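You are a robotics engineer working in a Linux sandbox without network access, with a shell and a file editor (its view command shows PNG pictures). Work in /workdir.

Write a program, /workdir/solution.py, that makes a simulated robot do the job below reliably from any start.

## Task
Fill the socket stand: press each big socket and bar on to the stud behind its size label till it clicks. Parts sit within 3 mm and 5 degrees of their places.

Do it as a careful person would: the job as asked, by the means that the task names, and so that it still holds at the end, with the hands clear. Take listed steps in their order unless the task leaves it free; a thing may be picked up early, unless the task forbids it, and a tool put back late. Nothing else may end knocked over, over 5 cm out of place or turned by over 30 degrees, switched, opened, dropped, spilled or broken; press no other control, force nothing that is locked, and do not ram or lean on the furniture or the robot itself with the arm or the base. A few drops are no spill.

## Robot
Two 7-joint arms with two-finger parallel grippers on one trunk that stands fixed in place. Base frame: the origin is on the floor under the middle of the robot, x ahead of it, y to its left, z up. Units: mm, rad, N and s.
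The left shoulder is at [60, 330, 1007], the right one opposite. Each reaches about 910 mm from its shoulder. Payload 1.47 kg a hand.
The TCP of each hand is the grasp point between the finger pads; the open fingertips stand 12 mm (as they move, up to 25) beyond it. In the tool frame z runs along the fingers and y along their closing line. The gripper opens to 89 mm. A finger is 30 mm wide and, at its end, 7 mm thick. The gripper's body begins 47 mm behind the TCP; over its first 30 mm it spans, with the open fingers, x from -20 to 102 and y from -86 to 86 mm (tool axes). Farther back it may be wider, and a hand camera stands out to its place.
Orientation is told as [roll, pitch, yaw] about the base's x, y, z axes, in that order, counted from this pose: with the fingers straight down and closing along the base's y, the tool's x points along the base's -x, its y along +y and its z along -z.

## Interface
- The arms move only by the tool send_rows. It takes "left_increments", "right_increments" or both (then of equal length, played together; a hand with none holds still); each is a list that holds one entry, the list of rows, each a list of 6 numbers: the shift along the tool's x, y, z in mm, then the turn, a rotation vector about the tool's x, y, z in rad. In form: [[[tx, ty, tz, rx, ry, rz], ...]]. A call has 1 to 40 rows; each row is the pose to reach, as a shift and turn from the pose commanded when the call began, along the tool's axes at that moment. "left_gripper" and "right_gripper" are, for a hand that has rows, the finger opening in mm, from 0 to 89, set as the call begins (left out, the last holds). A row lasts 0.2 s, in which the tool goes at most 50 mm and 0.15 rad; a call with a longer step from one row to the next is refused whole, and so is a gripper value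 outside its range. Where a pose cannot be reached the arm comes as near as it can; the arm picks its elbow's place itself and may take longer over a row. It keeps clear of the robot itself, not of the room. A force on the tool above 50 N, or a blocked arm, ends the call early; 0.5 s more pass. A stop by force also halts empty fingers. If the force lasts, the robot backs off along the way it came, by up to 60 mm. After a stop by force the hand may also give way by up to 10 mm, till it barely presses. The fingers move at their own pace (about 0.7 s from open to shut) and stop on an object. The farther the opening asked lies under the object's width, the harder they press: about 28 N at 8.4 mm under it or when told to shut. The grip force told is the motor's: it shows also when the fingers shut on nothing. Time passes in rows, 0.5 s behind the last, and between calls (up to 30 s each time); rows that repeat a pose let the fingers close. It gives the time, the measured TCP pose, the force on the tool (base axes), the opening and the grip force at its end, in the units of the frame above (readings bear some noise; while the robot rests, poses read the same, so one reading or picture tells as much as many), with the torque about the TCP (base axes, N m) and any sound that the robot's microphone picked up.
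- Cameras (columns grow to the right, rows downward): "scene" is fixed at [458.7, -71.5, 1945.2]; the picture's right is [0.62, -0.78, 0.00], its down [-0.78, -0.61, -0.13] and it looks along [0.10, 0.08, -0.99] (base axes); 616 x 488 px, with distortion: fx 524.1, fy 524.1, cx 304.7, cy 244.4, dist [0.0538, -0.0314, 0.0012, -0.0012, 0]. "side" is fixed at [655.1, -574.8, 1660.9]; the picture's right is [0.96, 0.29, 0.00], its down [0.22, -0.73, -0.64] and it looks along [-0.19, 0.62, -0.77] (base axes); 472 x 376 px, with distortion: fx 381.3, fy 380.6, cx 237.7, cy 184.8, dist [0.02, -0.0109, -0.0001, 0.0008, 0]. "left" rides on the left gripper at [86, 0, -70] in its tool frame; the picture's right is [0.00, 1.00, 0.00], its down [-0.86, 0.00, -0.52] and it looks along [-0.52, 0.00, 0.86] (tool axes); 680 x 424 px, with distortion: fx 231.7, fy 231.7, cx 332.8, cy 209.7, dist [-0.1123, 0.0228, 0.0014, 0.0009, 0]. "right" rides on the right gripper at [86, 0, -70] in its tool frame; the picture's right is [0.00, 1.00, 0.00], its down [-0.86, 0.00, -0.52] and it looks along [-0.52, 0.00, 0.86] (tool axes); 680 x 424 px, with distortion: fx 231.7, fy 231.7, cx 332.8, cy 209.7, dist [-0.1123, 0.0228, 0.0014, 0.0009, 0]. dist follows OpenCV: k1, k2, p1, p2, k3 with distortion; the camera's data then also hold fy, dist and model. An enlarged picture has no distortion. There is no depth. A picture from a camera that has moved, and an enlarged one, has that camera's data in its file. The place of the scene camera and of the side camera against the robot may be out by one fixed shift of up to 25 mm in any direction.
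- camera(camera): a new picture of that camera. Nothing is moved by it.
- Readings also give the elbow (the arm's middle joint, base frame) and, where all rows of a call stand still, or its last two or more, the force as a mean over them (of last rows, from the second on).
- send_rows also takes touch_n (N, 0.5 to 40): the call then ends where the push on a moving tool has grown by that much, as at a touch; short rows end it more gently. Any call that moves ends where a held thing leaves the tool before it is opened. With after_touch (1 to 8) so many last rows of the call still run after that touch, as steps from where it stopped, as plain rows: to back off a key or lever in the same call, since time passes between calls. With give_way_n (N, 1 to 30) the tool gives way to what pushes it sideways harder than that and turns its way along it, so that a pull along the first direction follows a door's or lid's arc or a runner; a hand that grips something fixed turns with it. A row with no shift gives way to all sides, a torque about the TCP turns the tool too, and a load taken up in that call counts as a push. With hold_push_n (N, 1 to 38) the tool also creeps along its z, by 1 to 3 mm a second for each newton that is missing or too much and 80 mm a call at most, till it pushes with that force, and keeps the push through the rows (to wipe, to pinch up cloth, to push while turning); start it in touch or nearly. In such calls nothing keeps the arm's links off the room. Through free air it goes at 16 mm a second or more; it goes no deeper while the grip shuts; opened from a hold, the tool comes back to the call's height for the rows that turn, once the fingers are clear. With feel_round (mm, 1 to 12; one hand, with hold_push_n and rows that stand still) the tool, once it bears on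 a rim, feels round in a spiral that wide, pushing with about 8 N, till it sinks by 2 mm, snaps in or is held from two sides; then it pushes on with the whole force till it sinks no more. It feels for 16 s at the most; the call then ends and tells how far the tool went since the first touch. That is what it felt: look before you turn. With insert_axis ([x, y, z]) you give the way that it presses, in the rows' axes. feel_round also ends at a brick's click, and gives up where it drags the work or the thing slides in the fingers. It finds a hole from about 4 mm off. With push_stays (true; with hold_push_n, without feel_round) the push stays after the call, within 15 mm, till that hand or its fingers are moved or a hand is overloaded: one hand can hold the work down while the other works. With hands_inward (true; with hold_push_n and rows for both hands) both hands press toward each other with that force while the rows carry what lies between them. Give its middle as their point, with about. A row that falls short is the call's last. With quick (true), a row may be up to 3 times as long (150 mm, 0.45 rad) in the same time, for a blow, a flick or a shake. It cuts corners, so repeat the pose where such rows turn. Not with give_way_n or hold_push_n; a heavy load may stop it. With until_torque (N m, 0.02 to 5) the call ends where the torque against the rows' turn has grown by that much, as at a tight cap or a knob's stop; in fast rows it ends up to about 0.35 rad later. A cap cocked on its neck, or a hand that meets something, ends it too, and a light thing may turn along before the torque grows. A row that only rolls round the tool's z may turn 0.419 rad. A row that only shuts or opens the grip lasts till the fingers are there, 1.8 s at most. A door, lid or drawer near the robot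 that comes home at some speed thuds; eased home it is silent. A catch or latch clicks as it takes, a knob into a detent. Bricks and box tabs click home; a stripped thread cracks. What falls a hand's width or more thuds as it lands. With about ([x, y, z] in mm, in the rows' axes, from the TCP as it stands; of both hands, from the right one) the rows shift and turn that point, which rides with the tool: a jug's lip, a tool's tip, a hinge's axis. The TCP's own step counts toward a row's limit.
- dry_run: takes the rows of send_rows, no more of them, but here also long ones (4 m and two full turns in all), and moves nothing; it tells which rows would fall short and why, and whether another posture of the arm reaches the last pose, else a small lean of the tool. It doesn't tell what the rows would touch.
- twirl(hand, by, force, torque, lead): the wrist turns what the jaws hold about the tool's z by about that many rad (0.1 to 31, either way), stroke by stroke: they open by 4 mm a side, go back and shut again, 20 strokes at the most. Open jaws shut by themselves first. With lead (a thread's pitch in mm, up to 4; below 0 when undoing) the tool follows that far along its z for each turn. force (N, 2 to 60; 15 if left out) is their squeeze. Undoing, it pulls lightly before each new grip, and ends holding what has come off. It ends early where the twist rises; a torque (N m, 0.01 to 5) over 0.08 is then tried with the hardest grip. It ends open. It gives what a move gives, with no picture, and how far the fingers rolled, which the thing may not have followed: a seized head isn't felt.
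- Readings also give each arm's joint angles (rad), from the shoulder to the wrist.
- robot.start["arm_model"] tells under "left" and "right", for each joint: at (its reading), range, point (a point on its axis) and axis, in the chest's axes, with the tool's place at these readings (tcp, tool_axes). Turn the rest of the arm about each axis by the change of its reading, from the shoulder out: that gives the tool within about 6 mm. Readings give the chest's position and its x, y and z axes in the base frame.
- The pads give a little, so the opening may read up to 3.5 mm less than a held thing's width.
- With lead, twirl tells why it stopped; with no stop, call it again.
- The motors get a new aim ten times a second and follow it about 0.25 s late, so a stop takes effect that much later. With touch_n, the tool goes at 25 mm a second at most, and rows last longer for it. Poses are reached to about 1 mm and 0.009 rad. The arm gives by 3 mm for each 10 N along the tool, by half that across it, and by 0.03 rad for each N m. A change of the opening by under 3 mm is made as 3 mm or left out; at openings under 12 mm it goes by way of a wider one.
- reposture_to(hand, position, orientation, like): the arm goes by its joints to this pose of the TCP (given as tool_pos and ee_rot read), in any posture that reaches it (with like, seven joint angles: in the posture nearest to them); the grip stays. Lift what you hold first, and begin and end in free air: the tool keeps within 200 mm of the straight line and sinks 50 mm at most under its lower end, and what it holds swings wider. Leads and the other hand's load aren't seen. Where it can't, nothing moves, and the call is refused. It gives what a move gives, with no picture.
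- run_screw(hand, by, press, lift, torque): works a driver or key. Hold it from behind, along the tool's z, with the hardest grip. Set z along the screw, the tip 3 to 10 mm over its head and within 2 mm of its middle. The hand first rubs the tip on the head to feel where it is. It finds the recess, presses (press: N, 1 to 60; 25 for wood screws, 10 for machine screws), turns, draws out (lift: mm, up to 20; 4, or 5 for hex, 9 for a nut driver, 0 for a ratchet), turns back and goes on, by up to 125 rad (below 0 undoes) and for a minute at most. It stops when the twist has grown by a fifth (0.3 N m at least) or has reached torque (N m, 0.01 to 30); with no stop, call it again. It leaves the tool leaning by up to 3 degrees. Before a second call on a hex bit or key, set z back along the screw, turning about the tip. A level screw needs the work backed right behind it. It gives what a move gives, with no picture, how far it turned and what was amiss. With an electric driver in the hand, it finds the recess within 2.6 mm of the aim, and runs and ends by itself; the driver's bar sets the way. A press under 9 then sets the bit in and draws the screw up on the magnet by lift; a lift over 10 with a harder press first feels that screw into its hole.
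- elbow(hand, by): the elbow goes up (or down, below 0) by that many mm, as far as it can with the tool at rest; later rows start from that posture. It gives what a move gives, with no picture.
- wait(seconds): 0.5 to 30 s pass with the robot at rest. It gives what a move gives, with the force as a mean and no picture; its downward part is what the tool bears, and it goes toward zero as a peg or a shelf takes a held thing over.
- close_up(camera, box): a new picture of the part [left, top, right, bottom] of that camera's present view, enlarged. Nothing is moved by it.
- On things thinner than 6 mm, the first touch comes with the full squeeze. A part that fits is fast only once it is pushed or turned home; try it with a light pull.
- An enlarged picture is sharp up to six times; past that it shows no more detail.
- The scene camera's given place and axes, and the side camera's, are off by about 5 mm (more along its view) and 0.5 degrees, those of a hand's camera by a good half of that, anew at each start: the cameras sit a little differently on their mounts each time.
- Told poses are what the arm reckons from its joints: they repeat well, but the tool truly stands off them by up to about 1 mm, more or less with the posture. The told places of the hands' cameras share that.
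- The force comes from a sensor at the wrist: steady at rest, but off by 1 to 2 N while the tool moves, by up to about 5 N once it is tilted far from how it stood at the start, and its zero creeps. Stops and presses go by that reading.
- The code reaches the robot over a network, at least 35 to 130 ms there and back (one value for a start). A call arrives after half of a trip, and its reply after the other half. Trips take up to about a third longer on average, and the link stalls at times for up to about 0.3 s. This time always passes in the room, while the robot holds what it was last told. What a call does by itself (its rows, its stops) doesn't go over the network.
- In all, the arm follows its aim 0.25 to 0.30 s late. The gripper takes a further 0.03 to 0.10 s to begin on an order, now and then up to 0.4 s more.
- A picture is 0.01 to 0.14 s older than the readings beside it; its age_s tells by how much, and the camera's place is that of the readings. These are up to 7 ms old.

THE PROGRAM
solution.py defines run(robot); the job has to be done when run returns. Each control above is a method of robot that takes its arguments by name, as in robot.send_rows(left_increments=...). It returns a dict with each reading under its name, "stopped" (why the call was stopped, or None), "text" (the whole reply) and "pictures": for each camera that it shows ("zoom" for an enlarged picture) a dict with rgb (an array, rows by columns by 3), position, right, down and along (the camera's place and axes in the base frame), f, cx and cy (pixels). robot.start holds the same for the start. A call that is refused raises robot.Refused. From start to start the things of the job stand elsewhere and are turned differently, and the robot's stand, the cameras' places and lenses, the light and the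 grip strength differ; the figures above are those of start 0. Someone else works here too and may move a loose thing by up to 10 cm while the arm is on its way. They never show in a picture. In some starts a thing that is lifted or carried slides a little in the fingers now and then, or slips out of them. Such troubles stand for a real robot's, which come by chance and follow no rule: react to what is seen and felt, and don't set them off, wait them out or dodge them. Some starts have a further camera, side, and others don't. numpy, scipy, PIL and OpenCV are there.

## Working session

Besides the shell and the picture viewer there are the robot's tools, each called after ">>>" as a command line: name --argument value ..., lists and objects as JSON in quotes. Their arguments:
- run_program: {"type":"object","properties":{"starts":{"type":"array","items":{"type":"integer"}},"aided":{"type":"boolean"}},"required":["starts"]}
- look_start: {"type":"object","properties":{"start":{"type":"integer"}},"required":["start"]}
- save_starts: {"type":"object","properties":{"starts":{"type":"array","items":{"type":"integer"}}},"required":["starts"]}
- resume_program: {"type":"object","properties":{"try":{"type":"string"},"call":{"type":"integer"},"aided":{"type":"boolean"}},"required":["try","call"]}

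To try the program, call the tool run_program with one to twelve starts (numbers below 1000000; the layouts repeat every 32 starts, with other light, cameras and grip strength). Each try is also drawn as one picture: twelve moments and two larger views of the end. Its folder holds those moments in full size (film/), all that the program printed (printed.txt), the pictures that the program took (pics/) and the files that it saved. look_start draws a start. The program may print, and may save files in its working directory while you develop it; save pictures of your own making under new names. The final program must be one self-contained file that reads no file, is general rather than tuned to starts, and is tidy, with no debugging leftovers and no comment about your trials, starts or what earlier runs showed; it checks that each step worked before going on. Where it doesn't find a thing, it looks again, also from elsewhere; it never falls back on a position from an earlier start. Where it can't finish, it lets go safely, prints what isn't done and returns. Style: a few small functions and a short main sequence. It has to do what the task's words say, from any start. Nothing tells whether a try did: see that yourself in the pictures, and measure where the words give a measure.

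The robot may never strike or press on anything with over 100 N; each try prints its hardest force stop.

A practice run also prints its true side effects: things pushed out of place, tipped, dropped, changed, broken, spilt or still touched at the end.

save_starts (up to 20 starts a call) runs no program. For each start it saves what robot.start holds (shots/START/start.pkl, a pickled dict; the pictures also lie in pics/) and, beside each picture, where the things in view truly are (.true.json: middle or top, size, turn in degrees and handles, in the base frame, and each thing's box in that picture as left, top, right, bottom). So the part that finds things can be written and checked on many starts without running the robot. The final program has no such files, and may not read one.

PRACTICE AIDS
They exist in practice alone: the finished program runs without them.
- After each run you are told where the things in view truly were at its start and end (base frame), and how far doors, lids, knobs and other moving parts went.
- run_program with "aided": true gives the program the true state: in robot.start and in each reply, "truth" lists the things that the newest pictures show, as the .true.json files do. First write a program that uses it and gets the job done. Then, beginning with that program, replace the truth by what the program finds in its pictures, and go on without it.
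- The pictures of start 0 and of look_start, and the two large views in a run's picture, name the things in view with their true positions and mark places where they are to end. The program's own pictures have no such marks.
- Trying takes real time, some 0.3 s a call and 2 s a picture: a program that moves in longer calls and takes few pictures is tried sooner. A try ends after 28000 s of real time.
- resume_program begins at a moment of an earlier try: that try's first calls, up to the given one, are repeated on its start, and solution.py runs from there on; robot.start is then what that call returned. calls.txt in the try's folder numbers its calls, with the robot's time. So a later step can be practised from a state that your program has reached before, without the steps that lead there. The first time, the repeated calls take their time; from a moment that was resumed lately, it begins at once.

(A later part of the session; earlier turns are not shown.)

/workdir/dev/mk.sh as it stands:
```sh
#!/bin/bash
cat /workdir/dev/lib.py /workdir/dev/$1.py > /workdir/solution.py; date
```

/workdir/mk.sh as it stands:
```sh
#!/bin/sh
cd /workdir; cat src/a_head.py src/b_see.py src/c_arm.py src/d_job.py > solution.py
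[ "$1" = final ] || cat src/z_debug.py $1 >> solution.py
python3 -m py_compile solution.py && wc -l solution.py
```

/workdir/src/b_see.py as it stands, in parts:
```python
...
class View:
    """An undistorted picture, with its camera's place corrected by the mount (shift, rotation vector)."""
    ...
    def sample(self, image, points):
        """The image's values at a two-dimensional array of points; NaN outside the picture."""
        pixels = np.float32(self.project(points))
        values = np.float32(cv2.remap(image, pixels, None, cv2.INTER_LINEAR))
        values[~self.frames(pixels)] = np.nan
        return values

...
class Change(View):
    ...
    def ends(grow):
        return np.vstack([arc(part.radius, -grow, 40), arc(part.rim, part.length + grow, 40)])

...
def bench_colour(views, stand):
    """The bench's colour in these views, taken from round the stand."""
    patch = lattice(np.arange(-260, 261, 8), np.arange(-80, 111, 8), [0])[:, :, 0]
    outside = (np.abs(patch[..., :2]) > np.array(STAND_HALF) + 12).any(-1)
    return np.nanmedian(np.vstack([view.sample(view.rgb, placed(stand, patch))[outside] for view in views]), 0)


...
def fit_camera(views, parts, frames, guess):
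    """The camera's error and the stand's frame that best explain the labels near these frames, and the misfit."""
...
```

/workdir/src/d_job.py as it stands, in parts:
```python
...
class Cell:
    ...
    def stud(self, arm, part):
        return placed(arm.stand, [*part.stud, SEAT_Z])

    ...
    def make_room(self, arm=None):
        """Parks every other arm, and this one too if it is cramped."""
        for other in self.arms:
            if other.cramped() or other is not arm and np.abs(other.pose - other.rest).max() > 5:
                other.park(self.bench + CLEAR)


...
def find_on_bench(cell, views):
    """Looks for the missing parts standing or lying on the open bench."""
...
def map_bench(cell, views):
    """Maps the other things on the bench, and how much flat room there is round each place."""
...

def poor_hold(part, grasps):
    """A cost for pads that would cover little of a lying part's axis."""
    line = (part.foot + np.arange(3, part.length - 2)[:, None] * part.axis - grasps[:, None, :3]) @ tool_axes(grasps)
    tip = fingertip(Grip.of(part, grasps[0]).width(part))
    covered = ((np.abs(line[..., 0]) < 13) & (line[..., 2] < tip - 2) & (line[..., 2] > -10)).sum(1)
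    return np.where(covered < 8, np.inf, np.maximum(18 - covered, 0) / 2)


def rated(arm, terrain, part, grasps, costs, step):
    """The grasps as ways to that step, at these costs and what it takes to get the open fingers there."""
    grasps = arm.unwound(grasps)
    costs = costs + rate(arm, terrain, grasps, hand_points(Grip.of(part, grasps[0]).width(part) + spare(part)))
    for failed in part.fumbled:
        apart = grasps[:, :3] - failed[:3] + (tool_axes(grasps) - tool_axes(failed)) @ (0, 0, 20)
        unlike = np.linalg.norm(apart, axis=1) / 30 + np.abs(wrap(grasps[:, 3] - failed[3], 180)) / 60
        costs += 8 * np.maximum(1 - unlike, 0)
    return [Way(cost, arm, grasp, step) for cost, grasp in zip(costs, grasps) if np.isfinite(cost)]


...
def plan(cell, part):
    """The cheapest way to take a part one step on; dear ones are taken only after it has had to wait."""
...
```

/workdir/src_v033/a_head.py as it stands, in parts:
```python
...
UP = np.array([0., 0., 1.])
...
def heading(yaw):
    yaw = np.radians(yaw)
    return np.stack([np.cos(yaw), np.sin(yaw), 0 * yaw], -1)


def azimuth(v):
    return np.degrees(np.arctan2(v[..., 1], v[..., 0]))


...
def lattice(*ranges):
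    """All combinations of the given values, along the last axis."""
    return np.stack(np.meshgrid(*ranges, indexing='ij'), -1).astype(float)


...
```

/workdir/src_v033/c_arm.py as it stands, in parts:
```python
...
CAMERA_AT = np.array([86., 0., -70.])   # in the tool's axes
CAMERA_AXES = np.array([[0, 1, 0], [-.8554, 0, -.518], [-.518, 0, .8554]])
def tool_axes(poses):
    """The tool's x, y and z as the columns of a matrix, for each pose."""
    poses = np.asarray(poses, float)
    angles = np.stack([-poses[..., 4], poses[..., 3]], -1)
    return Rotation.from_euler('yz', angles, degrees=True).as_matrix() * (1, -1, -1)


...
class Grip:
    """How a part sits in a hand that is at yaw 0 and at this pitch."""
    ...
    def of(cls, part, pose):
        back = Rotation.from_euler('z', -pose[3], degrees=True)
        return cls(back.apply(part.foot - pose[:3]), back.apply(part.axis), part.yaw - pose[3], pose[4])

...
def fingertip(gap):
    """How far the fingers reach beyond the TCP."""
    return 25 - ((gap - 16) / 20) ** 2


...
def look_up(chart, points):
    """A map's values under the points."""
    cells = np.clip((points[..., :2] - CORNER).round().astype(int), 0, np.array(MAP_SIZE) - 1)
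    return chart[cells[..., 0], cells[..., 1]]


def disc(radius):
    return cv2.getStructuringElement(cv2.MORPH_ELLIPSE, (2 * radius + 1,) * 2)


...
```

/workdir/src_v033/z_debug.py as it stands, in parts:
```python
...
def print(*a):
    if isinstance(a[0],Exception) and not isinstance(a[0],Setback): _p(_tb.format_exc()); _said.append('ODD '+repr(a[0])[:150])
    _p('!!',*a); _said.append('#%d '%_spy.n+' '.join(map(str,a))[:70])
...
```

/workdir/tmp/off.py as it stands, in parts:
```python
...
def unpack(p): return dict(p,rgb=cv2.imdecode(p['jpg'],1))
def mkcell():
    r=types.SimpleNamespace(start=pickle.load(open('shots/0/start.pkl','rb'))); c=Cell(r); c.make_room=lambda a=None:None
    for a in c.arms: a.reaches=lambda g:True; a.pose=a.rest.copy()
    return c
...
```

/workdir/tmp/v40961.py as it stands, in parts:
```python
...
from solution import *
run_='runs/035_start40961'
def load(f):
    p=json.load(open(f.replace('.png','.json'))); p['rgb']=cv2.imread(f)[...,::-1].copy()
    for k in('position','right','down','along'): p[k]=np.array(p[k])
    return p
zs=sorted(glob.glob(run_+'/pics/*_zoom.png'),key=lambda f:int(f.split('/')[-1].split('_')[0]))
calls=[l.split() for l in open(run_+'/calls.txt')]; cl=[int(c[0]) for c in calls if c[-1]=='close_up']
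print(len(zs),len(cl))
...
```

View /workdir/tmp/t1.png

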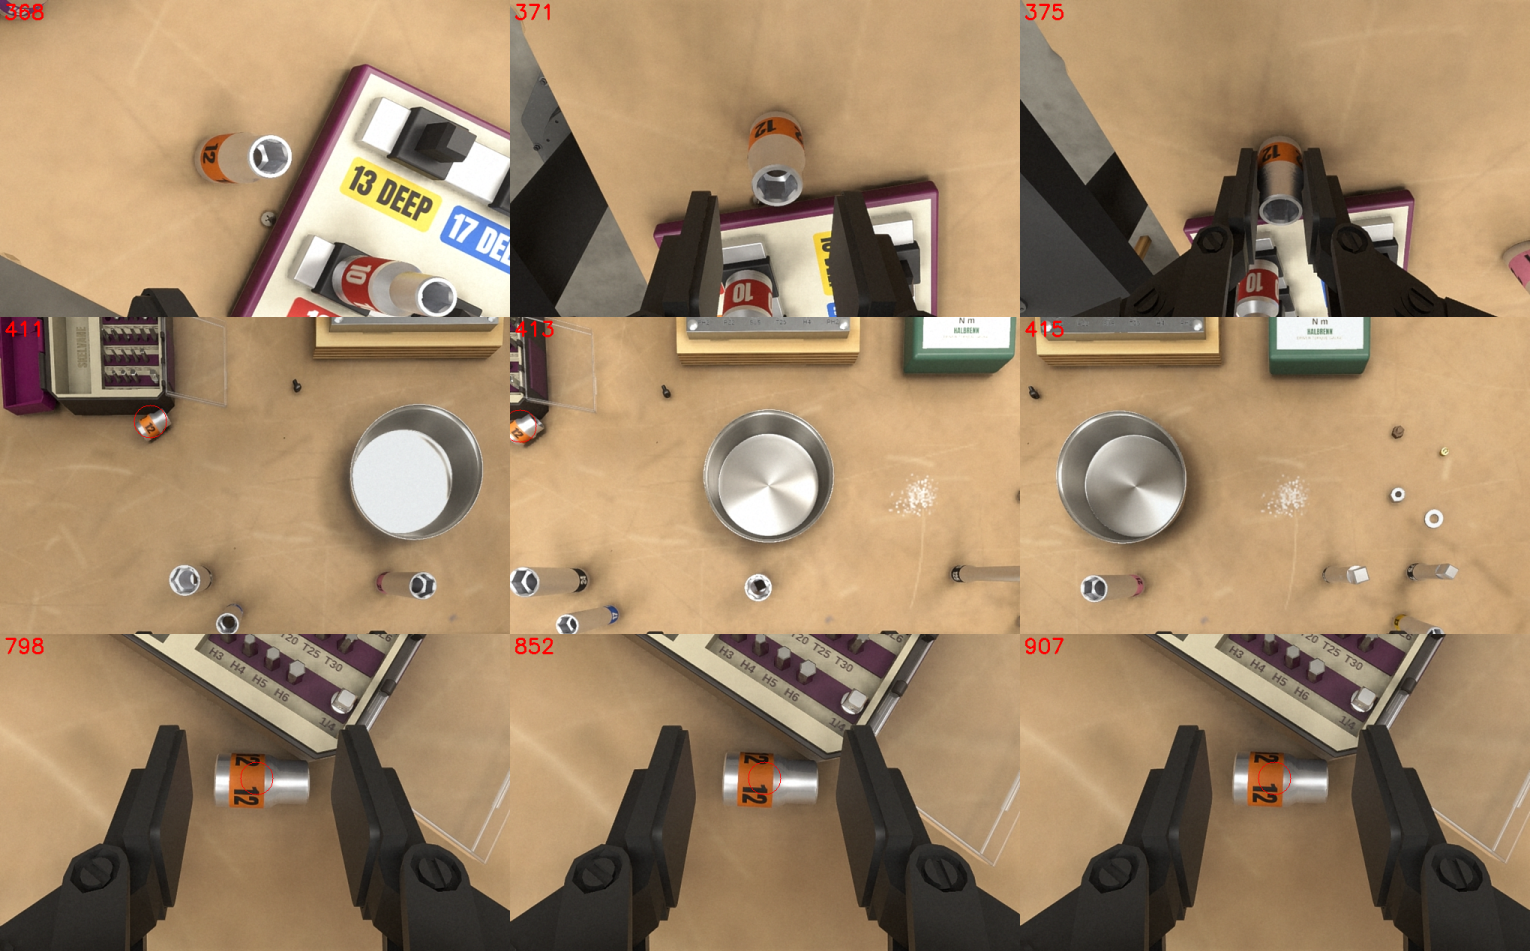

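```bash
cd /workdir && ls tmp/*.py | tr '\n' ' '; echo; cat tmp/plan32.py | head -40; diff <(tail -n +1 runs/030_start201/solution.py) <(cat src_v031/*.py) | tail -30
```

```text
tmp/b75.py tmp/bartest.py tmp/barviews.py tmp/blacktest.py tmp/blk.py tmp/c_arm_2via.py tmp/cal.py tmp/cal822.py tmp/calall.py tmp/calrob.py tmp/cases.py tmp/ch.py tmp/chg.py tmp/cl.py tmp/crop.py tmp/dbgplan.py tmp/diffs.py tmp/exp1.py tmp/exp_drop.py tmp/exp_elbow.py tmp/final_026.py tmp/final_033.py tmp/final_034.py tmp/glob2.py tmp/glob3.py tmp/glob_.py tmp/hand.py tmp/hand2.py tmp/hv.py tmp/insp.py tmp/lg.py tmp/list_strays.py tmp/off.py tmp/own.py tmp/own2.py tmp/plan32.py tmp/prep.py tmp/prep2.py tmp/rank.py tmp/real_routes.py tmp/rescue_plan.py tmp/routes.py tmp/s.py tmp/s2.py tmp/s3.py tmp/sl.py tmp/slidepairs.py tmp/slips.py tmp/st.py tmp/st2.py tmp/stray.py tmp/sv.py tmp/sv2.py tmp/v1.py tmp/v2.py tmp/v3.py tmp/v4.py tmp/v40961.py tmp/v5.py tmp/v6.py tmp/v7.py tmp/v8.py tmp/where.py tmp/yaw.py 
import sys,json,glob; sys.path.insert(0,'tmp'); from off import *
def truth(s):
    seen={}
    for f in glob.glob('shots/%d/pics/*.true.json'%s):
        for t in json.load(open(f))['things']: seen[t['name'].replace(' millimetre socket','')]=t
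    return seen
def setup(s):
    T=truth(s); c=mkcell(); st=T['socket stand']
    for a in c.arms:
        a.stand=np.r_[st['centre'][:2],900,st['yaw']]
        a.reaches=(lambda a:lambda g:np.isfinite(a.strain(g[-1:])).all() and (np.linalg.norm(a.wrist(np.vstack([np.linspace(p,q,10) for p,q in zip(g,g[1:])]))-a.shoulder,axis=1)<648).all())(a)
    c.ground=[outline(a.stand,STAND_HALF)[:,:2]]; c.clutter=np.zeros(MAP_SIZE,np.uint8)
    for p,n in zip(c.parts,NAMES):
        t=T[n]; p.axis=UP if t['tilt']<45 else heading(t['yaw']); p.foot=np.array(t['centre'])-p.axis*p.length/2; p.yaw=t['yaw']; c.ground.append(core(p,p.foot,p.axis)[:,:2])
    top=cv2.fillConvexPoly(np.zeros(MAP_SIZE,np.uint8),cv2.convexHull(np.int32(np.vstack(c.ground)-CORNER)[:,::-1].copy()),1); c.edge=c.room=distances(cv2.dilate(top,disc(35)))-16; c.peril=off.peril(c.edge,c.room,c.arms[0].stand)
    return c
if __name__=='__main__':
  import off
  verbose=len(sys.argv)==2
  for s in map(int,sys.argv[1:]):
    c=setup(s); line=[]; t0=time.time(); rng=np.random.default_rng(s); n=[0]
    def advance(c,p):
        try: w=plan(c,p)
        except Blocked: line.append('B:'+p.name); raise
        g,goal=w.grasp,w.goal; grip=Grip.of(p,g).levelled(w.step!='lay'); n[0]+=1
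        if verbose: print('%8s'%p.name,' ' if p.upright else 'L',w.arm.side,g,goal,w.step,w.cost)
        if w.step=='seat':
            p.seated=True
            if abs(g[4])>=20: line.append('%s@%d'%(p.name,g[4]))
        else:
            turn=Rotation.from_euler('z',goal[3],degrees=True); was=p.upright; p.foot,p.axis=goal[:3]+turn.apply(grip.foot),turn.apply(grip.axis); p.relays=p.relays+1 if was==p.upright else 0; p.yaw=goal[3]+grip.turn+(0 if was else rng.uniform(0,90))
            line.append(('relay ' if was else 'up%d '%g[4] if p.upright else 'lay%d '%wrap(g[3]-azimuth(p.axis)-g[3]+goal[3]).round())+p.name)
    off.advance=advance; off.fill(c)
    print(s,n[0],'%.0fs'%(time.time()-t0),', '.join(line),'LEFT '+str([p.name for p in c.waiting()]) if c.waiting() else '',flush=True)
> _wrap('cramped',after=lambda r,arm:r and _p('   cramped',arm.side,_J(arm)),owner=Arm)
> _plan=plan
> def plan(cell,part):
>     try: return _plan(cell,part)
>     except Blocked: _p('   BLOCKED',part.name); _said.append('B '+part.name); raise
> _run=run
1419,1427c1523,1535
<     np.set_printoptions(precision=1,suppress=True)
<     r=robot.start; print(r['text'][:60], r['right_tool_pos'], r['right_contact_force'], r['stopped'])
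<     lens=robot.camera(camera='right'); r['pictures']={'right':lens['pictures']['right']}
<     arm=Arm(robot,'right'); arm.gap=0; zero=np.zeros(3)
<     def t(): return [(t['centre'],t['tilt'],t['yaw']) for t in arm.reading.get('truth') or [] if 'long half' in t['name']]
<     for _ in range(12):
<         s=arm.move(arm.pose + np.r_[.3 * (arm.force() - zero)[:2], -2.5, 0, 0], stride=1.5)
<         print(arm.measured(),arm.force(),arm.opening(),arm.clicked,t(),s)
<         if s: break
---
>     global _spy
>     _spy=_Spy(robot); t0=_tm.process_time()
>     try: _run(_spy)
>     except Exception: _p(_tb.format_exc()); _said.append('CRASH '+_tb.format_exc()[-200:])
>     if _spy.truth:
>         _spy.held=None; _spy.camera(camera='scene'); st=_spy.truth['stand']; yaw=_cell[0].arms[0].stand[3]; fr=[*st['centre'][:2],900,yaw+wrap(st['yaw']-yaw,180)]; bad=[]
>         for p in socket_set():
>             t=_spy.truth[p.name]; e=np.array(t['centre'])-placed(fr,[*p.stud,SEAT_Z+p.length/2])
>             if np.hypot(*e[:2])>3.5 or abs(e[2])>1.1 or t['tilt']>2: bad.append('%s %s t%s'%(p.name,e.round(),t['tilt']))
>         _said.append('VERDICT '+('ALL SEATED' if not bad else '; '.join(bad)))
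>     _said.append('calls %d pics %d clock %.0f cpu %.0f elbow %.0f MB %d'%(_spy.n,_spy.pics,_spy.clock,_tm.process_time()-t0,_spy.lowelbow,__import__('resource').getrusage(0).ru_maxrss/1024))
>     _bi.print(' | '.join(_said[-12:])); open('dbg.txt','w').write('\n'.join(_lines+_said[-2:])+'\n')
>     _pk.dump(_log,open('log.pkl','wb'))
```

```bash
cd /workdir && cat tmp/off.py; cat > tmp/re40961.py <<'E'
import sys,json,glob,pickle; sys.path.insert(0,'tmp'); from off import *
import off
run_='runs/035_start40961'
def load(f):
    p=json.load(open(f.replace('.png','.json'))); p['rgb']=cv2.imread(f)[...,::-1].copy()
    for k in('position','right','down','along'): p[k]=np.array(p[k])
    return p
zs=sorted(glob.glob(run_+'/pics/*_zoom.png'),key=lambda f:int(f.split('/')[-1].split('_')[0]))
calls=[l.split() for l in open(run_+'/calls.txt')]; cl=[int(c[0]) for c in calls if c[-1]=='close_up']; F=dict(zip(cl,zs))
c=mkcell(); parts=c.parts
for a,arm in enumerate(c.arms):
    near=np.array([537,173,900,-89.]); views=[View(load(f)) for f in zs[4*a:4*a+4]]; arm.wood=bench_colour(views,near); views=[View(v.picture,np.zeros(6),arm.wood) for v in views]
    x=np.r_[np.zeros(6),near]
    for r in range(4): x,m=fit_camera(views,parts,[x[6:]]*4,x)
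    arm.mount,arm.stand=x[:6],x[6:]; print(x,m)
ns=[n for n in cl if 805<=n<=846]; print(ns)
views=[View(load(F[n]),c.arms[k<9].mount,c.arms[k<9].wood) for k,n in enumerate(ns)]
for p in parts:
    p.seated=p.name!='12'; p.foot,p.axis=c.stud(c.arms[0],p) if p.seated else None,UP
find_on_bench(c,views); p=parts[1]; print(p.foot,p.axis,azimuth(p.axis))
map_bench(c,views)
pickle.dump(dict(stands=[a.stand for a in c.arms],clutter=c.clutter,room=c.room,peril=c.peril,foot=p.foot,axis=p.axis),open('tmp/s40961.pkl','wb'))
for n in (798,852,907,966,1019,1071,1124,1172):
    if n in F:
        v=View(load(F[n])); t=CAMERA_AXES.T@v.axes; print(n,(v.eye-CAMERA_AT@t).round(),'yaw %.0f pitch %.0f'%(azimuth(t[1])+90,np.degrees(np.arctan2(t[0,2],-t[2,2]))))
g=lattice(np.arange(780,1000,.4),np.arange(470,690,.4),[900])[:,:,0]
im=np.nan_to_num(views[12].sample(views[12].rgb,g)).astype(np.uint8)[...,::-1].copy()
for w in range(0,7,2):
    m=look_up(cv2.erode(c.clutter,disc(4*w)),g)>0; cv2.drawContours(im,cv2.findContours(np.uint8(m),1,1)[0],-1,(0,255,255),1)
cv2.imwrite('tmp/t2.png',im[::-1,::-1])
E
python3 tmp/re40961.py
```

```text
import sys,pickle,time,types
sys.path.insert(0,'.')
exec(''.join(open('src/%s.py'%n).read() for n in ('a_head','b_see','c_arm','d_job')))
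np.set_printoptions(precision=1,suppress=True,linewidth=200)
NAMES=['short ten','short twelve','short thirteen','short fourteen','short fifteen','short seventeen','short nineteen','short twenty-two','deep thirteen','deep seventeen','deep nineteen','deep twenty-one','deep twenty-four','short half-inch bar','long half-inch bar']
def unpack(p): return dict(p,rgb=cv2.imdecode(p['jpg'],1))
def mkcell():
    r=types.SimpleNamespace(start=pickle.load(open('shots/0/start.pkl','rb'))); c=Cell(r); c.make_room=lambda a=None:None
    for a in c.arms: a.reaches=lambda g:True; a.pose=a.rest.copy()
    return c
if __name__=='__main__':
  for s in map(int,sys.argv[1:]):
    d=pickle.load(open('runs/011_start%d/data.pkl'%s,'rb')); c=mkcell()
    for a in c.arms: a.stand=d['stand_'+a.side]-[0,0,12,0]
    [p.update(rgb=p['rgb'][:int(p['cy']+.15*p['f'])]) for p in d['survey']]; t0=time.time()
    survey(c,[View(p,d['mount_'+p['side']]) for p in d['survey']]); print('survey',time.time()-t0,[p.name for p in c.parts if p.foot is None])
    t0=time.time(); h=c.terrain(c.arms[0]).heights; print('terrain',time.time()-t0); cv2.imwrite('tmp/a.png',np.dstack([np.clip(h*2.,0,255).astype(np.uint8)]*2+[c.bare*60+h])[::-1,::-1])
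    for p,n in zip(c.parts,NAMES): p.yaw=d['truth'][n]['yaw']
    for _ in range(40):
        if not c.waiting(): break
        p=min(c.waiting(),key=lambda part:(part.setbacks,part.length//50,not part.upright)); t0=time.time()
        try: arm,g,grip,goal,on=plan(c,p,12+8*p.setbacks)
        except Blocked as e: print(e); p.setbacks+=1; continue
        print('%8s'%p.name,' ' if p.upright else 'L',arm.side,g,goal,on,'%.1fs'%(time.time()-t0))
        if on: p.seated=True
        else:
            turn=Rotation.from_euler('z',goal[3],degrees=True); p.foot,p.axis=goal[:3]+turn.apply(grip.foot),turn.apply(grip.axis); p.relays+=1; p.yaw=goal[3]+grip.turn
[ -1.1   0.6  -0.1   0.    0.2  -0.2 536.4 172.8 898.4 -89. ] 0.1692877365160676
[ -1.    2.8  -4.7  -0.2   0.1   0.2 537.8 174.  899.9 -88.9] 0.18087246062536372
[805, 807, 809, 812, 814, 816, 818, 820, 823, 828, 830, 832, 835, 837, 839, 841, 843, 846]
[870.4 593.3 911. ] [ 0.5 -0.8  0. ] -57.67352042442117
798 [872. 572. 974.] yaw 33 pitch 45
852 [871. 574. 974.] yaw 34 pitch 45
907 [872. 571. 974.] yaw 34 pitch 45
966 [871. 572. 973.] yaw 33 pitch 45
1019 [872. 572. 975.] yaw 34 pitch 45
1071 [872. 571. 974.] yaw 34 pitch 45
1124 [ 387.  -89. 1150.] yaw -0 pitch 16
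1172 [ 387.  -90. 1150.] yaw -0 pitch 16
```

View /workdir/tmp/t2.png

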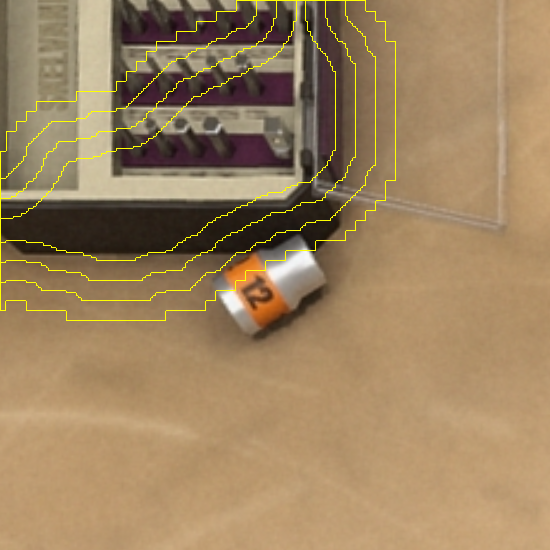

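```bash
cd /workdir && cp -r src src_v034 && python3 - <<'E'
p='src/d_job.py'; s=open(p).read()
old=s[s.index("def poor_hold("):s.index("def rated(")]
new='''def poor_hold(part, grasps):
    """A cost for pads that would cover little of a lying part's axis, or only the rims of its ends."""
    line = (part.foot + np.arange(3, part.length - 2)[:, None] * part.axis - grasps[:, None, :3]) @ tool_axes(grasps)
    width = Grip.of(part, grasps[0]).width(part)
    beyond = np.max([np.abs(line[..., 0]) - 13, line[..., 2] - fingertip(width) + 2, -10 - line[..., 2]], 0).clip(0)
    if width == part.length:
        return np.where(beyond[:, 0] > .65 * part.rim, np.inf, 1.5 * beyond[:, 0])
    covered = (beyond == 0).sum(1)
    return np.where(covered < 8, np.inf, np.maximum(18 - covered, 0) / 2)


'''
open(p,'w').write(s.replace(old,new))
E
cat > tmp/pl40961.py <<'E'
import sys,pickle; sys.path.insert(0,'tmp'); from off import *
d=pickle.load(open('tmp/s40961.pkl','rb')); c=mkcell()
for a,s in zip(c.arms,d['stands']): a.stand=s
c.clutter,c.room,c.peril=d['clutter'],d['room'],d['peril']
for p in c.parts:
    p.seated=p.name!='12'; p.foot,p.axis=c.stud(c.arms[0],p),UP
p=c.parts[1]; p.foot,p.axis=d['foot'],d['axis']
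while p.setbacks<12:
    try: w=plan(c,p)
    except Blocked: print('blocked'); p.setbacks+=1; p.waited+=1; continue
    g=w.grasp; print(p.setbacks,g,'cost %.1f'%w.cost,'axis in tool',(p.foot+19*p.axis-g[:3])@tool_axes(g),'tip %.1f'%fingertip(38),w.goal)
    p.fumbled.append(g); p.setbacks+=1
E
python3 tmp/pl40961.py
```

```text
blocked
blocked
2 [867.1 568.7 929.9  32.3  45. ] cost 18.9 axis in tool [-2.1  0.  24.6] tip 23.8 [552.  486.2 929.9  60.   45. ]
3 [864.6 567.1 929.9  32.3  45. ] cost 27.6 axis in tool [ 0.   0.  26.8] tip 23.8 [550.5 483.6 929.9  60.   45. ]
4 [867.1 568.7 929.9  32.3  45. ] cost 34.1 axis in tool [-2.1  0.  24.6] tip 23.8 [552.  486.2 929.9  60.   45. ]
5 [867.1 568.7 929.9  32.3  45. ] cost 42.1 axis in tool [-2.1  0.  24.6] tip 23.8 [552.  486.2 929.9  60.   45. ]
6 [864.6 567.1 929.9  32.3  45. ] cost 50.0 axis in tool [ 0.   0.  26.8] tip 23.8 [550.5 483.6 929.9  60.   45. ]
7 [869.2 570.  930.4  32.3  45. ] cost 56.9 axis in tool [-4.2 -0.  23.2] tip 23.8 [553.3 488.4 930.4  60.   45. ]
8 [864.6 567.1 929.9  32.3  45. ] cost 64.5 axis in tool [ 0.   0.  26.8] tip 23.8 [550.5 483.6 929.9  60.   45. ]
9 [869.2 570.  930.4  32.3  45. ] cost 71.4 axis in tool [-4.2 -0.  23.2] tip 23.8 [553.3 488.4 930.4  60.   45. ]
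10 [864.6 567.1 929.9  32.3  45. ] cost 79.0 axis in tool [ 0.   0.  26.8] tip 23.8 [550.5 483.6 929.9  60.   45. ]
11 [869.2 570.  930.4  32.3  45. ] cost 85.9 axis in tool [-4.2 -0.  23.2] tip 23.8 [553.3 488.4 930.4  60.   45. ]
```

```bash
cd /workdir && sed -n 712,728p runs/035_start40961/calls.txt && cat > tmp/h40961.py <<'E'

def find_stand(cell):
    for arm,x in zip(cell.arms,([-1.1,.6,-.1,0,.2,-.2,536.4,172.8,898.4,-89],[-1,2.8,-4.7,-.2,.1,.2,537.8,174,899.9,-88.9])):
        arm.mount,arm.stand=np.array(x[:6]),np.array(x[6:])
    cell.make_room(); cell.bench=899.2
    for arm in cell.arms: arm.wood=np.float32(WOODS[arm.side])
    for p in cell.parts: p.seated=p.name!='12'
_run2=run
def run(robot):
    robot.start['pictures']={s:robot.camera(camera=s)['pictures'][s] for s in('left','right')}
    _run2(robot)
E
python3 - <<'E'
import sys,json,glob; sys.path.insert(0,'tmp'); from off import *
run_='runs/035_start40961'
def load(f):
    p=json.load(open(f.replace('.png','.json'))); p['rgb']=cv2.imread(f)[...,::-1].copy()
    for k in('position','right','down','along'): p[k]=np.array(p[k])
    return p
zs=sorted(glob.glob(run_+'/pics/*_zoom.png'),key=lambda f:int(f.split('/')[-1].split('_')[0]))
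w={s:bench_colour([View(load(f)) for f in zs[4*a:4*a+4]],np.array([537,173,900,-89.])).tolist() for a,s in enumerate(('left','right'))}
open('tmp/h40961.py','a').write('WOODS=%r\n'%w); print(w)
E
./mk.sh tmp/h40961.py
```

```text
712 1167.1 s send_rows
713 1168.2 s send_rows
714 1172.2 s send_rows
715 1176.1 s send_rows
716 1176.2 s close_up
717 1178.3 s dry_run
718 1180.3 s send_rows
719 1181.4 s elbow
720 1181.5 s close_up
721 1182.7 s send_rows
722 1184.7 s send_rows
723 1186.5 s send_rows
724 1190.3 s send_rows
725 1193.5 s send_rows
726 1194.9 s elbow
727 1195.0 s close_up
728 1197.0 s send_rows
{'left': [202.0, 166.0, 122.0], 'right': [194.0, 161.0, 121.0]}
1557 solution.py
```

>>> resume_program --try "035_start40961" --call 715 --aided true

```text
start 40961: the program ran to its end; ended at 1692 s after 375 calls; force stops 0; side effects: none; picture: runs/036_start40961/film.png
truly, at the start (base frame, mm): socket stand middle [537.0, 173.0, 916.0], turned -89.0 degrees; short ten millimetre socket middle [648.0, 427.0, 919.0], turned -76.0 degrees; short twelve millimetre socket middle [504.0, 457.0, 919.0], turned -84.0 degrees; short thirteen millimetre socket middle [490.0, -120.0, 919.0], turned -71.0 degrees; short fourteen millimetre socket middle [587.0, -50.0, 919.0], turned -114.0 degrees; short fifteen millimetre socket middle [526.0, -54.0, 911.0], turned 118.0 degrees; short seventeen millimetre socket middle [523.0, -174.0, 912.0], turned -31.0 degrees; short nineteen millimetre socket middle [491.0, 408.0, 919.0], turned -111.0 degrees; short twenty-two millimetre socket middle [659.0, 337.0, 919.0], turned -132.0 degrees; deep thirteen millimetre socket middle [634.0, -74.0, 938.0], turned -102.0 degrees; deep seventeen millimetre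 socket middle [645.0, 482.0, 938.0], turned -91.0 degrees; deep nineteen millimetre socket middle [562.0, 514.0, 938.0], turned -74.0 degrees; deep twenty-one millimetre socket middle [684.0, 281.0, 938.0], turned -65.0 degrees; deep twenty-four millimetre socket middle [691.0, 525.0, 938.0], turned -89.0 degrees; short half-inch bar middle [700.0, -90.0, 937.0], turned -119.0 degrees; long half-inch bar middle [698.0, 20.0, 962.0], turned -73.0 degrees
truly, at the end (base frame, mm): socket stand middle [537.0, 173.0, 916.0], turned -89.0 degrees; short ten millimetre socket middle [508.0, 327.0, 939.0], turned -90.0 degrees; short twelve millimetre socket middle [509.0, 283.0, 939.0], turned 2.0 degrees; short thirteen millimetre socket middle [510.0, 239.0, 939.0], turned -88.0 degrees; short fourteen millimetre socket middle [511.0, 195.0, 939.0], turned -180.0 degrees; short fifteen millimetre socket middle [512.0, 151.0, 939.0], turned -179.0 degrees; short seventeen millimetre socket middle [512.0, 107.0, 939.0], turned 91.0 degrees; short nineteen millimetre socket middle [513.0, 63.0, 939.0], turned -179.0 degrees; short twenty-two millimetre socket middle [514.0, 19.0, 939.0], turned -180.0 degrees; deep thirteen millimetre socket middle [577.0, 324.0, 959.0], turned -89.0 degrees; deep seventeen millimetre socket middle [577.0, 274.0, 959.0], turned -177.0 degrees; deep nineteen millimetre socket middle [578.0, 224.0, 959.0], turned -180.0 degrees; deep twenty-one millimetre socket middle [579.0, 174.0, 959.0], turned -91.0 degrees; deep twenty-four millimetre socket middle [580.0, 124.0, 959.0], turned 180.0 degrees; short half-inch bar middle [581.0, 74.0, 958.0], turned -89.0 degrees; long half-inch bar middle [582.0, 24.0, 983.0], turned -87.0 degrees
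B 12 | B 12 | #59 the fingers met something over 12 | #109 the fingers met something over 12 | #162 the fingers met something over 12 | #215 the fingers met something over 12 | #266 the fingers met something over 12 | #372 Not on their studs: none | VERDICT ALL SEATED | calls 373 pics 129 clock 1692 cpu 48 elbow 1105 MB 571
```

```bash
cd /workdir && grep -v "^      #" runs/036_start40961/dbg.txt | cut -c1-220 | head -70
```

```text
survey #47 t=1232: 12(L);
== 12 #47 t=1232 
   seen 12 [870.1 592.9 910.2] lying -57 err [-1.6 -0.  -0.8] yaw -31.0 tilt 90
   BLOCKED 12
== 12 #49 t=1238 
   seen 12 [870.  592.8 910.2] lying -57 err [-1.7 -0.1 -0.8] yaw -31.0 tilt 90
   BLOCKED 12
== 12 #51 t=1240 
   seen 12 [869.9 592.9 910.2] lying -57 err [-1.8 -0.1 -0.8] yaw -31.0 tilt 90
   plan left [869.3 569.9 929.1  32.7  45. ] -> [553.5 488.8 929.1  60.   45. ] lay cost 16
!! the fingers met something over 12
   stand [-0.8 -0.2 -0.   0. ] labels 7 off [0. 0. 0. 0. 0.] False J[ 0.3 -0.3 -0.5  1.9 -0.1  1.1 -0.2]
   stand [-0.1  0.1 -0.1 -0. ] labels 13 off [0. 0. 0. 0. 0.] False J[-0.1 -0.3 -0.2  1.9  0.1  1.1 -0.3]
survey #102 t=1304: 12(L);
== 12 #102 t=1304 
   seen 12 [870.7 593.4 910.2] lying -57 err [-0.8 -0.5 -0.8] yaw -31.0 tilt 90
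   plan left [870.4 570.4 929.1  33.4  45. ] -> [553.5 488.8 929.1  60.   45. ] lay cost 24
!! the fingers met something over 12
   stand [ 0.2  0.  -0.  -0. ] labels 7 off [0. 0. 0. 0. 0.] False J[ 0.3 -0.3 -0.5  1.9 -0.1  1.1 -0.2]
   stand [-0.  -0.1 -0.  -0. ] labels 13 off [0. 0. 0. 0. 0.] False J[ 0.4 -0.3 -0.5  1.9 -0.1  1.1 -0.2]
survey #153 t=1372: 12(L);
== 12 #153 t=1372 
   seen 12 [870.9 593.2 910.2] lying -57 err [-0.7 -0.6 -0.8] yaw -31.0 tilt 90
   plan left [868.  568.6 929.1  33.4  45. ] -> [552.  486.2 929.1  60.   45. ] lay cost 33
!! the fingers met something over 12
   stand [-0.3 -0.1  0.   0. ] labels 7 off [0. 0. 0. 0. 0.] False J[ 0.3 -0.3 -0.5  1.9 -0.1  1.1 -0.2]
   stand [ 0. -0. -0.  0.] labels 13 off [0. 0. 0. 0. 0.] False J[ 0.2 -0.3 -0.4  1.9 -0.   1.1 -0.2]
survey #207 t=1443: 12(L);
== 12 #207 t=1443 
   seen 12 [870.7 593.4 910.2] lying -57 err [-0.9 -0.4 -0.8] yaw -31.0 tilt 90
   plan left [867.8 568.8 929.1  33.3  45. ] -> [552.  486.2 929.1  60.   45. ] lay cost 40
!! the fingers met something over 12
   stand [ 0.3  0.2 -0.   0. ] labels 7 off [0. 0. 0. 0. 0.] False J[ 0.1 -0.3 -0.3  1.9 -0.   1.1 -0.2]
   stand [-0.   0.1  0.1 -0. ] labels 13 off [0. 0. 0. 0. 0.] False J[ 0.4 -0.3 -0.6  1.9 -0.1  1.1 -0.2]
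survey #257 t=1511: 12(L);
== 12 #257 t=1511 
   seen 12 [870.5 592.9 910.2] lying -56 err [-0.9 -0.9 -0.8] yaw -31.0 tilt 90
   plan left [872.8 571.6 929.1  33.7  45. ] -> [555.  491.4 929.1  60.   45. ] lay cost 45
!! the fingers met something over 12
   stand [-0.1 -0.2 -0.   0. ] labels 7 off [0. 0. 0. 0. 0.] False J[-0.2 -0.3 -0.1  1.9  0.1  1.1 -0.3]
   stand [-0.1 -0.1 -0.1 -0. ] labels 13 off [0. 0. 0. 0. 0.] False J[ 0.2 -0.3 -0.4  1.9 -0.   1.1 -0.2]
survey #310 t=1582: 12(L);
== 12 #310 t=1582 
   seen 12 [870.9 593.2 910.2] lying -57 err [-0.7 -0.6 -0.8] yaw -31.0 tilt 90
   plan left [865.6 567.  929.1  33.5  45. ] -> [550.5 483.6 929.1  60.   45. ] lay cost 54
   picked #319 gap 38.2 off [-0.2 -1.4  0.1 -0.   0.1] INHAND [ 1.2 -0.2  0.8] t90 y32 J[-0.2  1.  -0.2  1.  -0.3  0.4  0.6]
   elbow left J[ 0.8  0.1 -0.9  2.2 -1.1  0.6  1.7] [581.  487.7 957.2  60.   45. ]
   elbow -> J[ 0.8  0.1 -0.9  2.2 -1.1  0.6  1.7]
   elbow left J[ 0.8 -0.1 -0.9  2.3 -1.2  0.7  1.8] [550.5 483.6 954.1  60.   45. ]
   elbow -> J[ 0.8 -0.1 -0.9  2.3 -1.2  0.7  1.8]
   let go F [ 1.  -0.6  0.9] [551.1 484.2 929.1  60.1  45.1] J[ 0.8 -0.  -0.9  2.3 -1.2  0.6  1.9]
== 12 #330 t=1618 
   elbow left J[ 1.1 -0.6 -1.   2.  -0.7  1.1  0.5] [ 537.2  457.6 1098.6   15.    21.4]
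   seen 12 [543.7 511.1 910.2] lying -31 err [-1.1 -0.8 -0.8] yaw 31.0 tilt 90
   plan left [568.5 496.  930.8 -31.3 -30. ] -> [544.2 533.2 928.2 -40.   60. ] stand cost 0
   picked #340 gap 21.6 off [-0.1 -0.  -0.2 -0.  -0.2] INHAND [ 0.2 -0.1  0.8] t90 y-32 J[ 0.2  0.6 -0.5  1.4 -0.1  1.6 -0.8]
   let go F [ 0.  -0.5  0. ] [544.7 533.3 928.3 -39.9  60. ] J[-0.3  0.2 -0.5  2.1  1.3  1.2 -2.3]
== 12 #345 t=1647 
   seen 12 [557.8 520.2 899.2]  err [-2.2 -0.8 -0.8] yaw -0.5 tilt 0
   plan left [557.8 520.2 938.2  35.    0. ] -> [507.7 282.4 957.2 -50.5   0. ] seat cost 1
   picked #354 gap 21.6 off [ 0.2  0.2  0.7 -0.2 -0.2] INHAND [1.6 0.1 1.8] t0 y0 J[-0.   0.3 -0.4  1.8  0.1  1.1  0.2]
   slide [0.] 0.87
   stand [-0.6  0.1 -0.  -0.2] labels 3 off [-0.1  0.1 -0.   0.   0.1] INHAND [2.3 0.1 1.5] t1 y0 J[ 0.1 -0.1 -0.   2.1  0.   1.2 -0.8]
   enter h 5.1 F [-2.3  0.7  9. ] False TRUE [1.4 0.9 5. ] t5 y0
   ENGAGED 12 True click True pitch 0 depth 0.2 TRUE [-0.   0.7  0. ] t1 y1
   let go F [5.6 1.9 0.4] [508.  284.1 958.1 -50.9   0.2] J[ 0.1 -0.1 -0.   2.1  0.   1.1 -0.8]
!! Not on their studs: none
VERDICT ALL SEATED
calls 373 pics 129 clock 1692 cpu 48 elbow 1105 MB 571
```

```bash
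cd /workdir && cat > tmp/pl40961b.py <<'E'
import sys,pickle; sys.path.insert(0,'tmp'); from off import *
log=pickle.load(open('runs/036_start40961/log.pkl','rb')); sv=[l for l in log if l['kind']=='survey']
cells=[]
for l in sv:
    c=mkcell()
    for a,s in zip(c.arms,l['stands']): a.stand=s
    c.bench=l['bench']
    for p in c.parts: p.seated=p.name!='12'; p.foot,p.axis=c.stud(c.arms[0],p),UP
    p=c.parts[1]; p.foot,p.axis=np.array([870.7,593.2,910.2]),heading(-57.)
    map_bench(c,[View(unpack(v),v['mount'],v['wood']) for v in l['views']]); cells.append((c.clutter,c.room,c.peril))
for back in (0,1,2):
  for first in (0,1):
    p.setbacks=first; p.waited=0; p.fumbled=[]; k=0; out=[]
    while p.setbacks<12:
        c.clutter,c.room,c.peril=cells[k%len(cells)]
        try: w=plan(c,p)
        except Blocked: out.append('B'); p.setbacks+=1; p.waited+=1; continue
        g=w.grasp; out.append('%.1f'%((p.foot+19*p.axis-g[:3])@tool_axes(g))[2])
        p.fumbled.append(g); p.setbacks+=1; p.waited=max(p.waited-back,0); k+=1
    print(back,first,out)
E
python3 tmp/pl40961b.py
```

```text
0 0 ['B', 'B', '22.5', '24.6', '26.8', '24.6', '26.8', '24.6', '26.8', '23.2', '26.8', '23.2']
0 1 ['B', '26.8', '25.0', '26.8', '25.0', '26.8', '25.0', '26.8', '25.0', '26.8', '25.0']
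1 0 ['B', 'B', '22.5', '26.8', 'B', '25.0', 'B', '26.8', 'B', '25.0', 'B', '26.8']
1 1 ['B', '26.8', 'B', '25.0', 'B', '26.8', 'B', '25.0', 'B', '26.8', 'B']
2 0 ['B', 'B', '22.5', 'B', '26.8', 'B', '25.0', 'B', '26.8', 'B', '25.0', 'B']
2 1 ['B', '26.8', 'B', '25.0', 'B', '26.8', 'B', '25.0', 'B', '26.8', 'B']
```

```bash
cd /workdir && mkdir -p tmp/old && rm -rf tmp/old/* && cp -r src_v034 tmp/old/src && ln -s /workdir/shots tmp/old/shots && mkdir tmp/old/tmp && cp tmp/off.py tmp/plan32.py tmp/old/tmp/ && (cd tmp/old && OMP_NUM_THREADS=1 timeout 560 python3 tmp/plan32.py $(seq 0 31) > ../p_old.txt 2>&1 & OMP_NUM_THREADS=1 timeout 560 python3 tmp/plan32.py $(seq 0 31) > tmp/p_new.txt 2>&1; wait); wc -l tmp/p_old.txt tmp/p_new.txt; diff <(sed -E 's/ [0-9]+s / /' tmp/p_old.txt) <(sed -E 's/ [0-9]+s / /' tmp/p_new.txt); grep -c LEFT tmp/p_new.txt
```

```text
  18 tmp/p_old.txt
  18 tmp/p_new.txt
  36 total
0
```

```bash
cd /workdir && ./mk.sh final && cp solution.py tmp/final_037.py && awk 'length>120' solution.py | wc -l; grep -c "_spy\|truth\|WOODS" solution.py; diff tmp/final_034.py solution.py
```

```text
1432 solution.py
0
0
1144c1144
<     """A cost for pads that would cover little of a lying part's axis."""
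---
>     """A cost for pads that would cover little of a lying part's axis, or only the rims of its ends."""
1146,1147c1146,1150
<     tip = fingertip(Grip.of(part, grasps[0]).width(part))
<     covered = ((np.abs(line[..., 0]) < 13) & (line[..., 2] < tip - 2) & (line[..., 2] > -10)).sum(1)
---
>     width = Grip.of(part, grasps[0]).width(part)
>     beyond = np.max([np.abs(line[..., 0]) - 13, line[..., 2] - fingertip(width) + 2, -10 - line[..., 2]], 0).clip(0)
>     if width == part.length:
>         return np.where(beyond[:, 0] > .65 * part.rim, np.inf, 1.5 * beyond[:, 0])
>     covered = (beyond == 0).sum(1)
```

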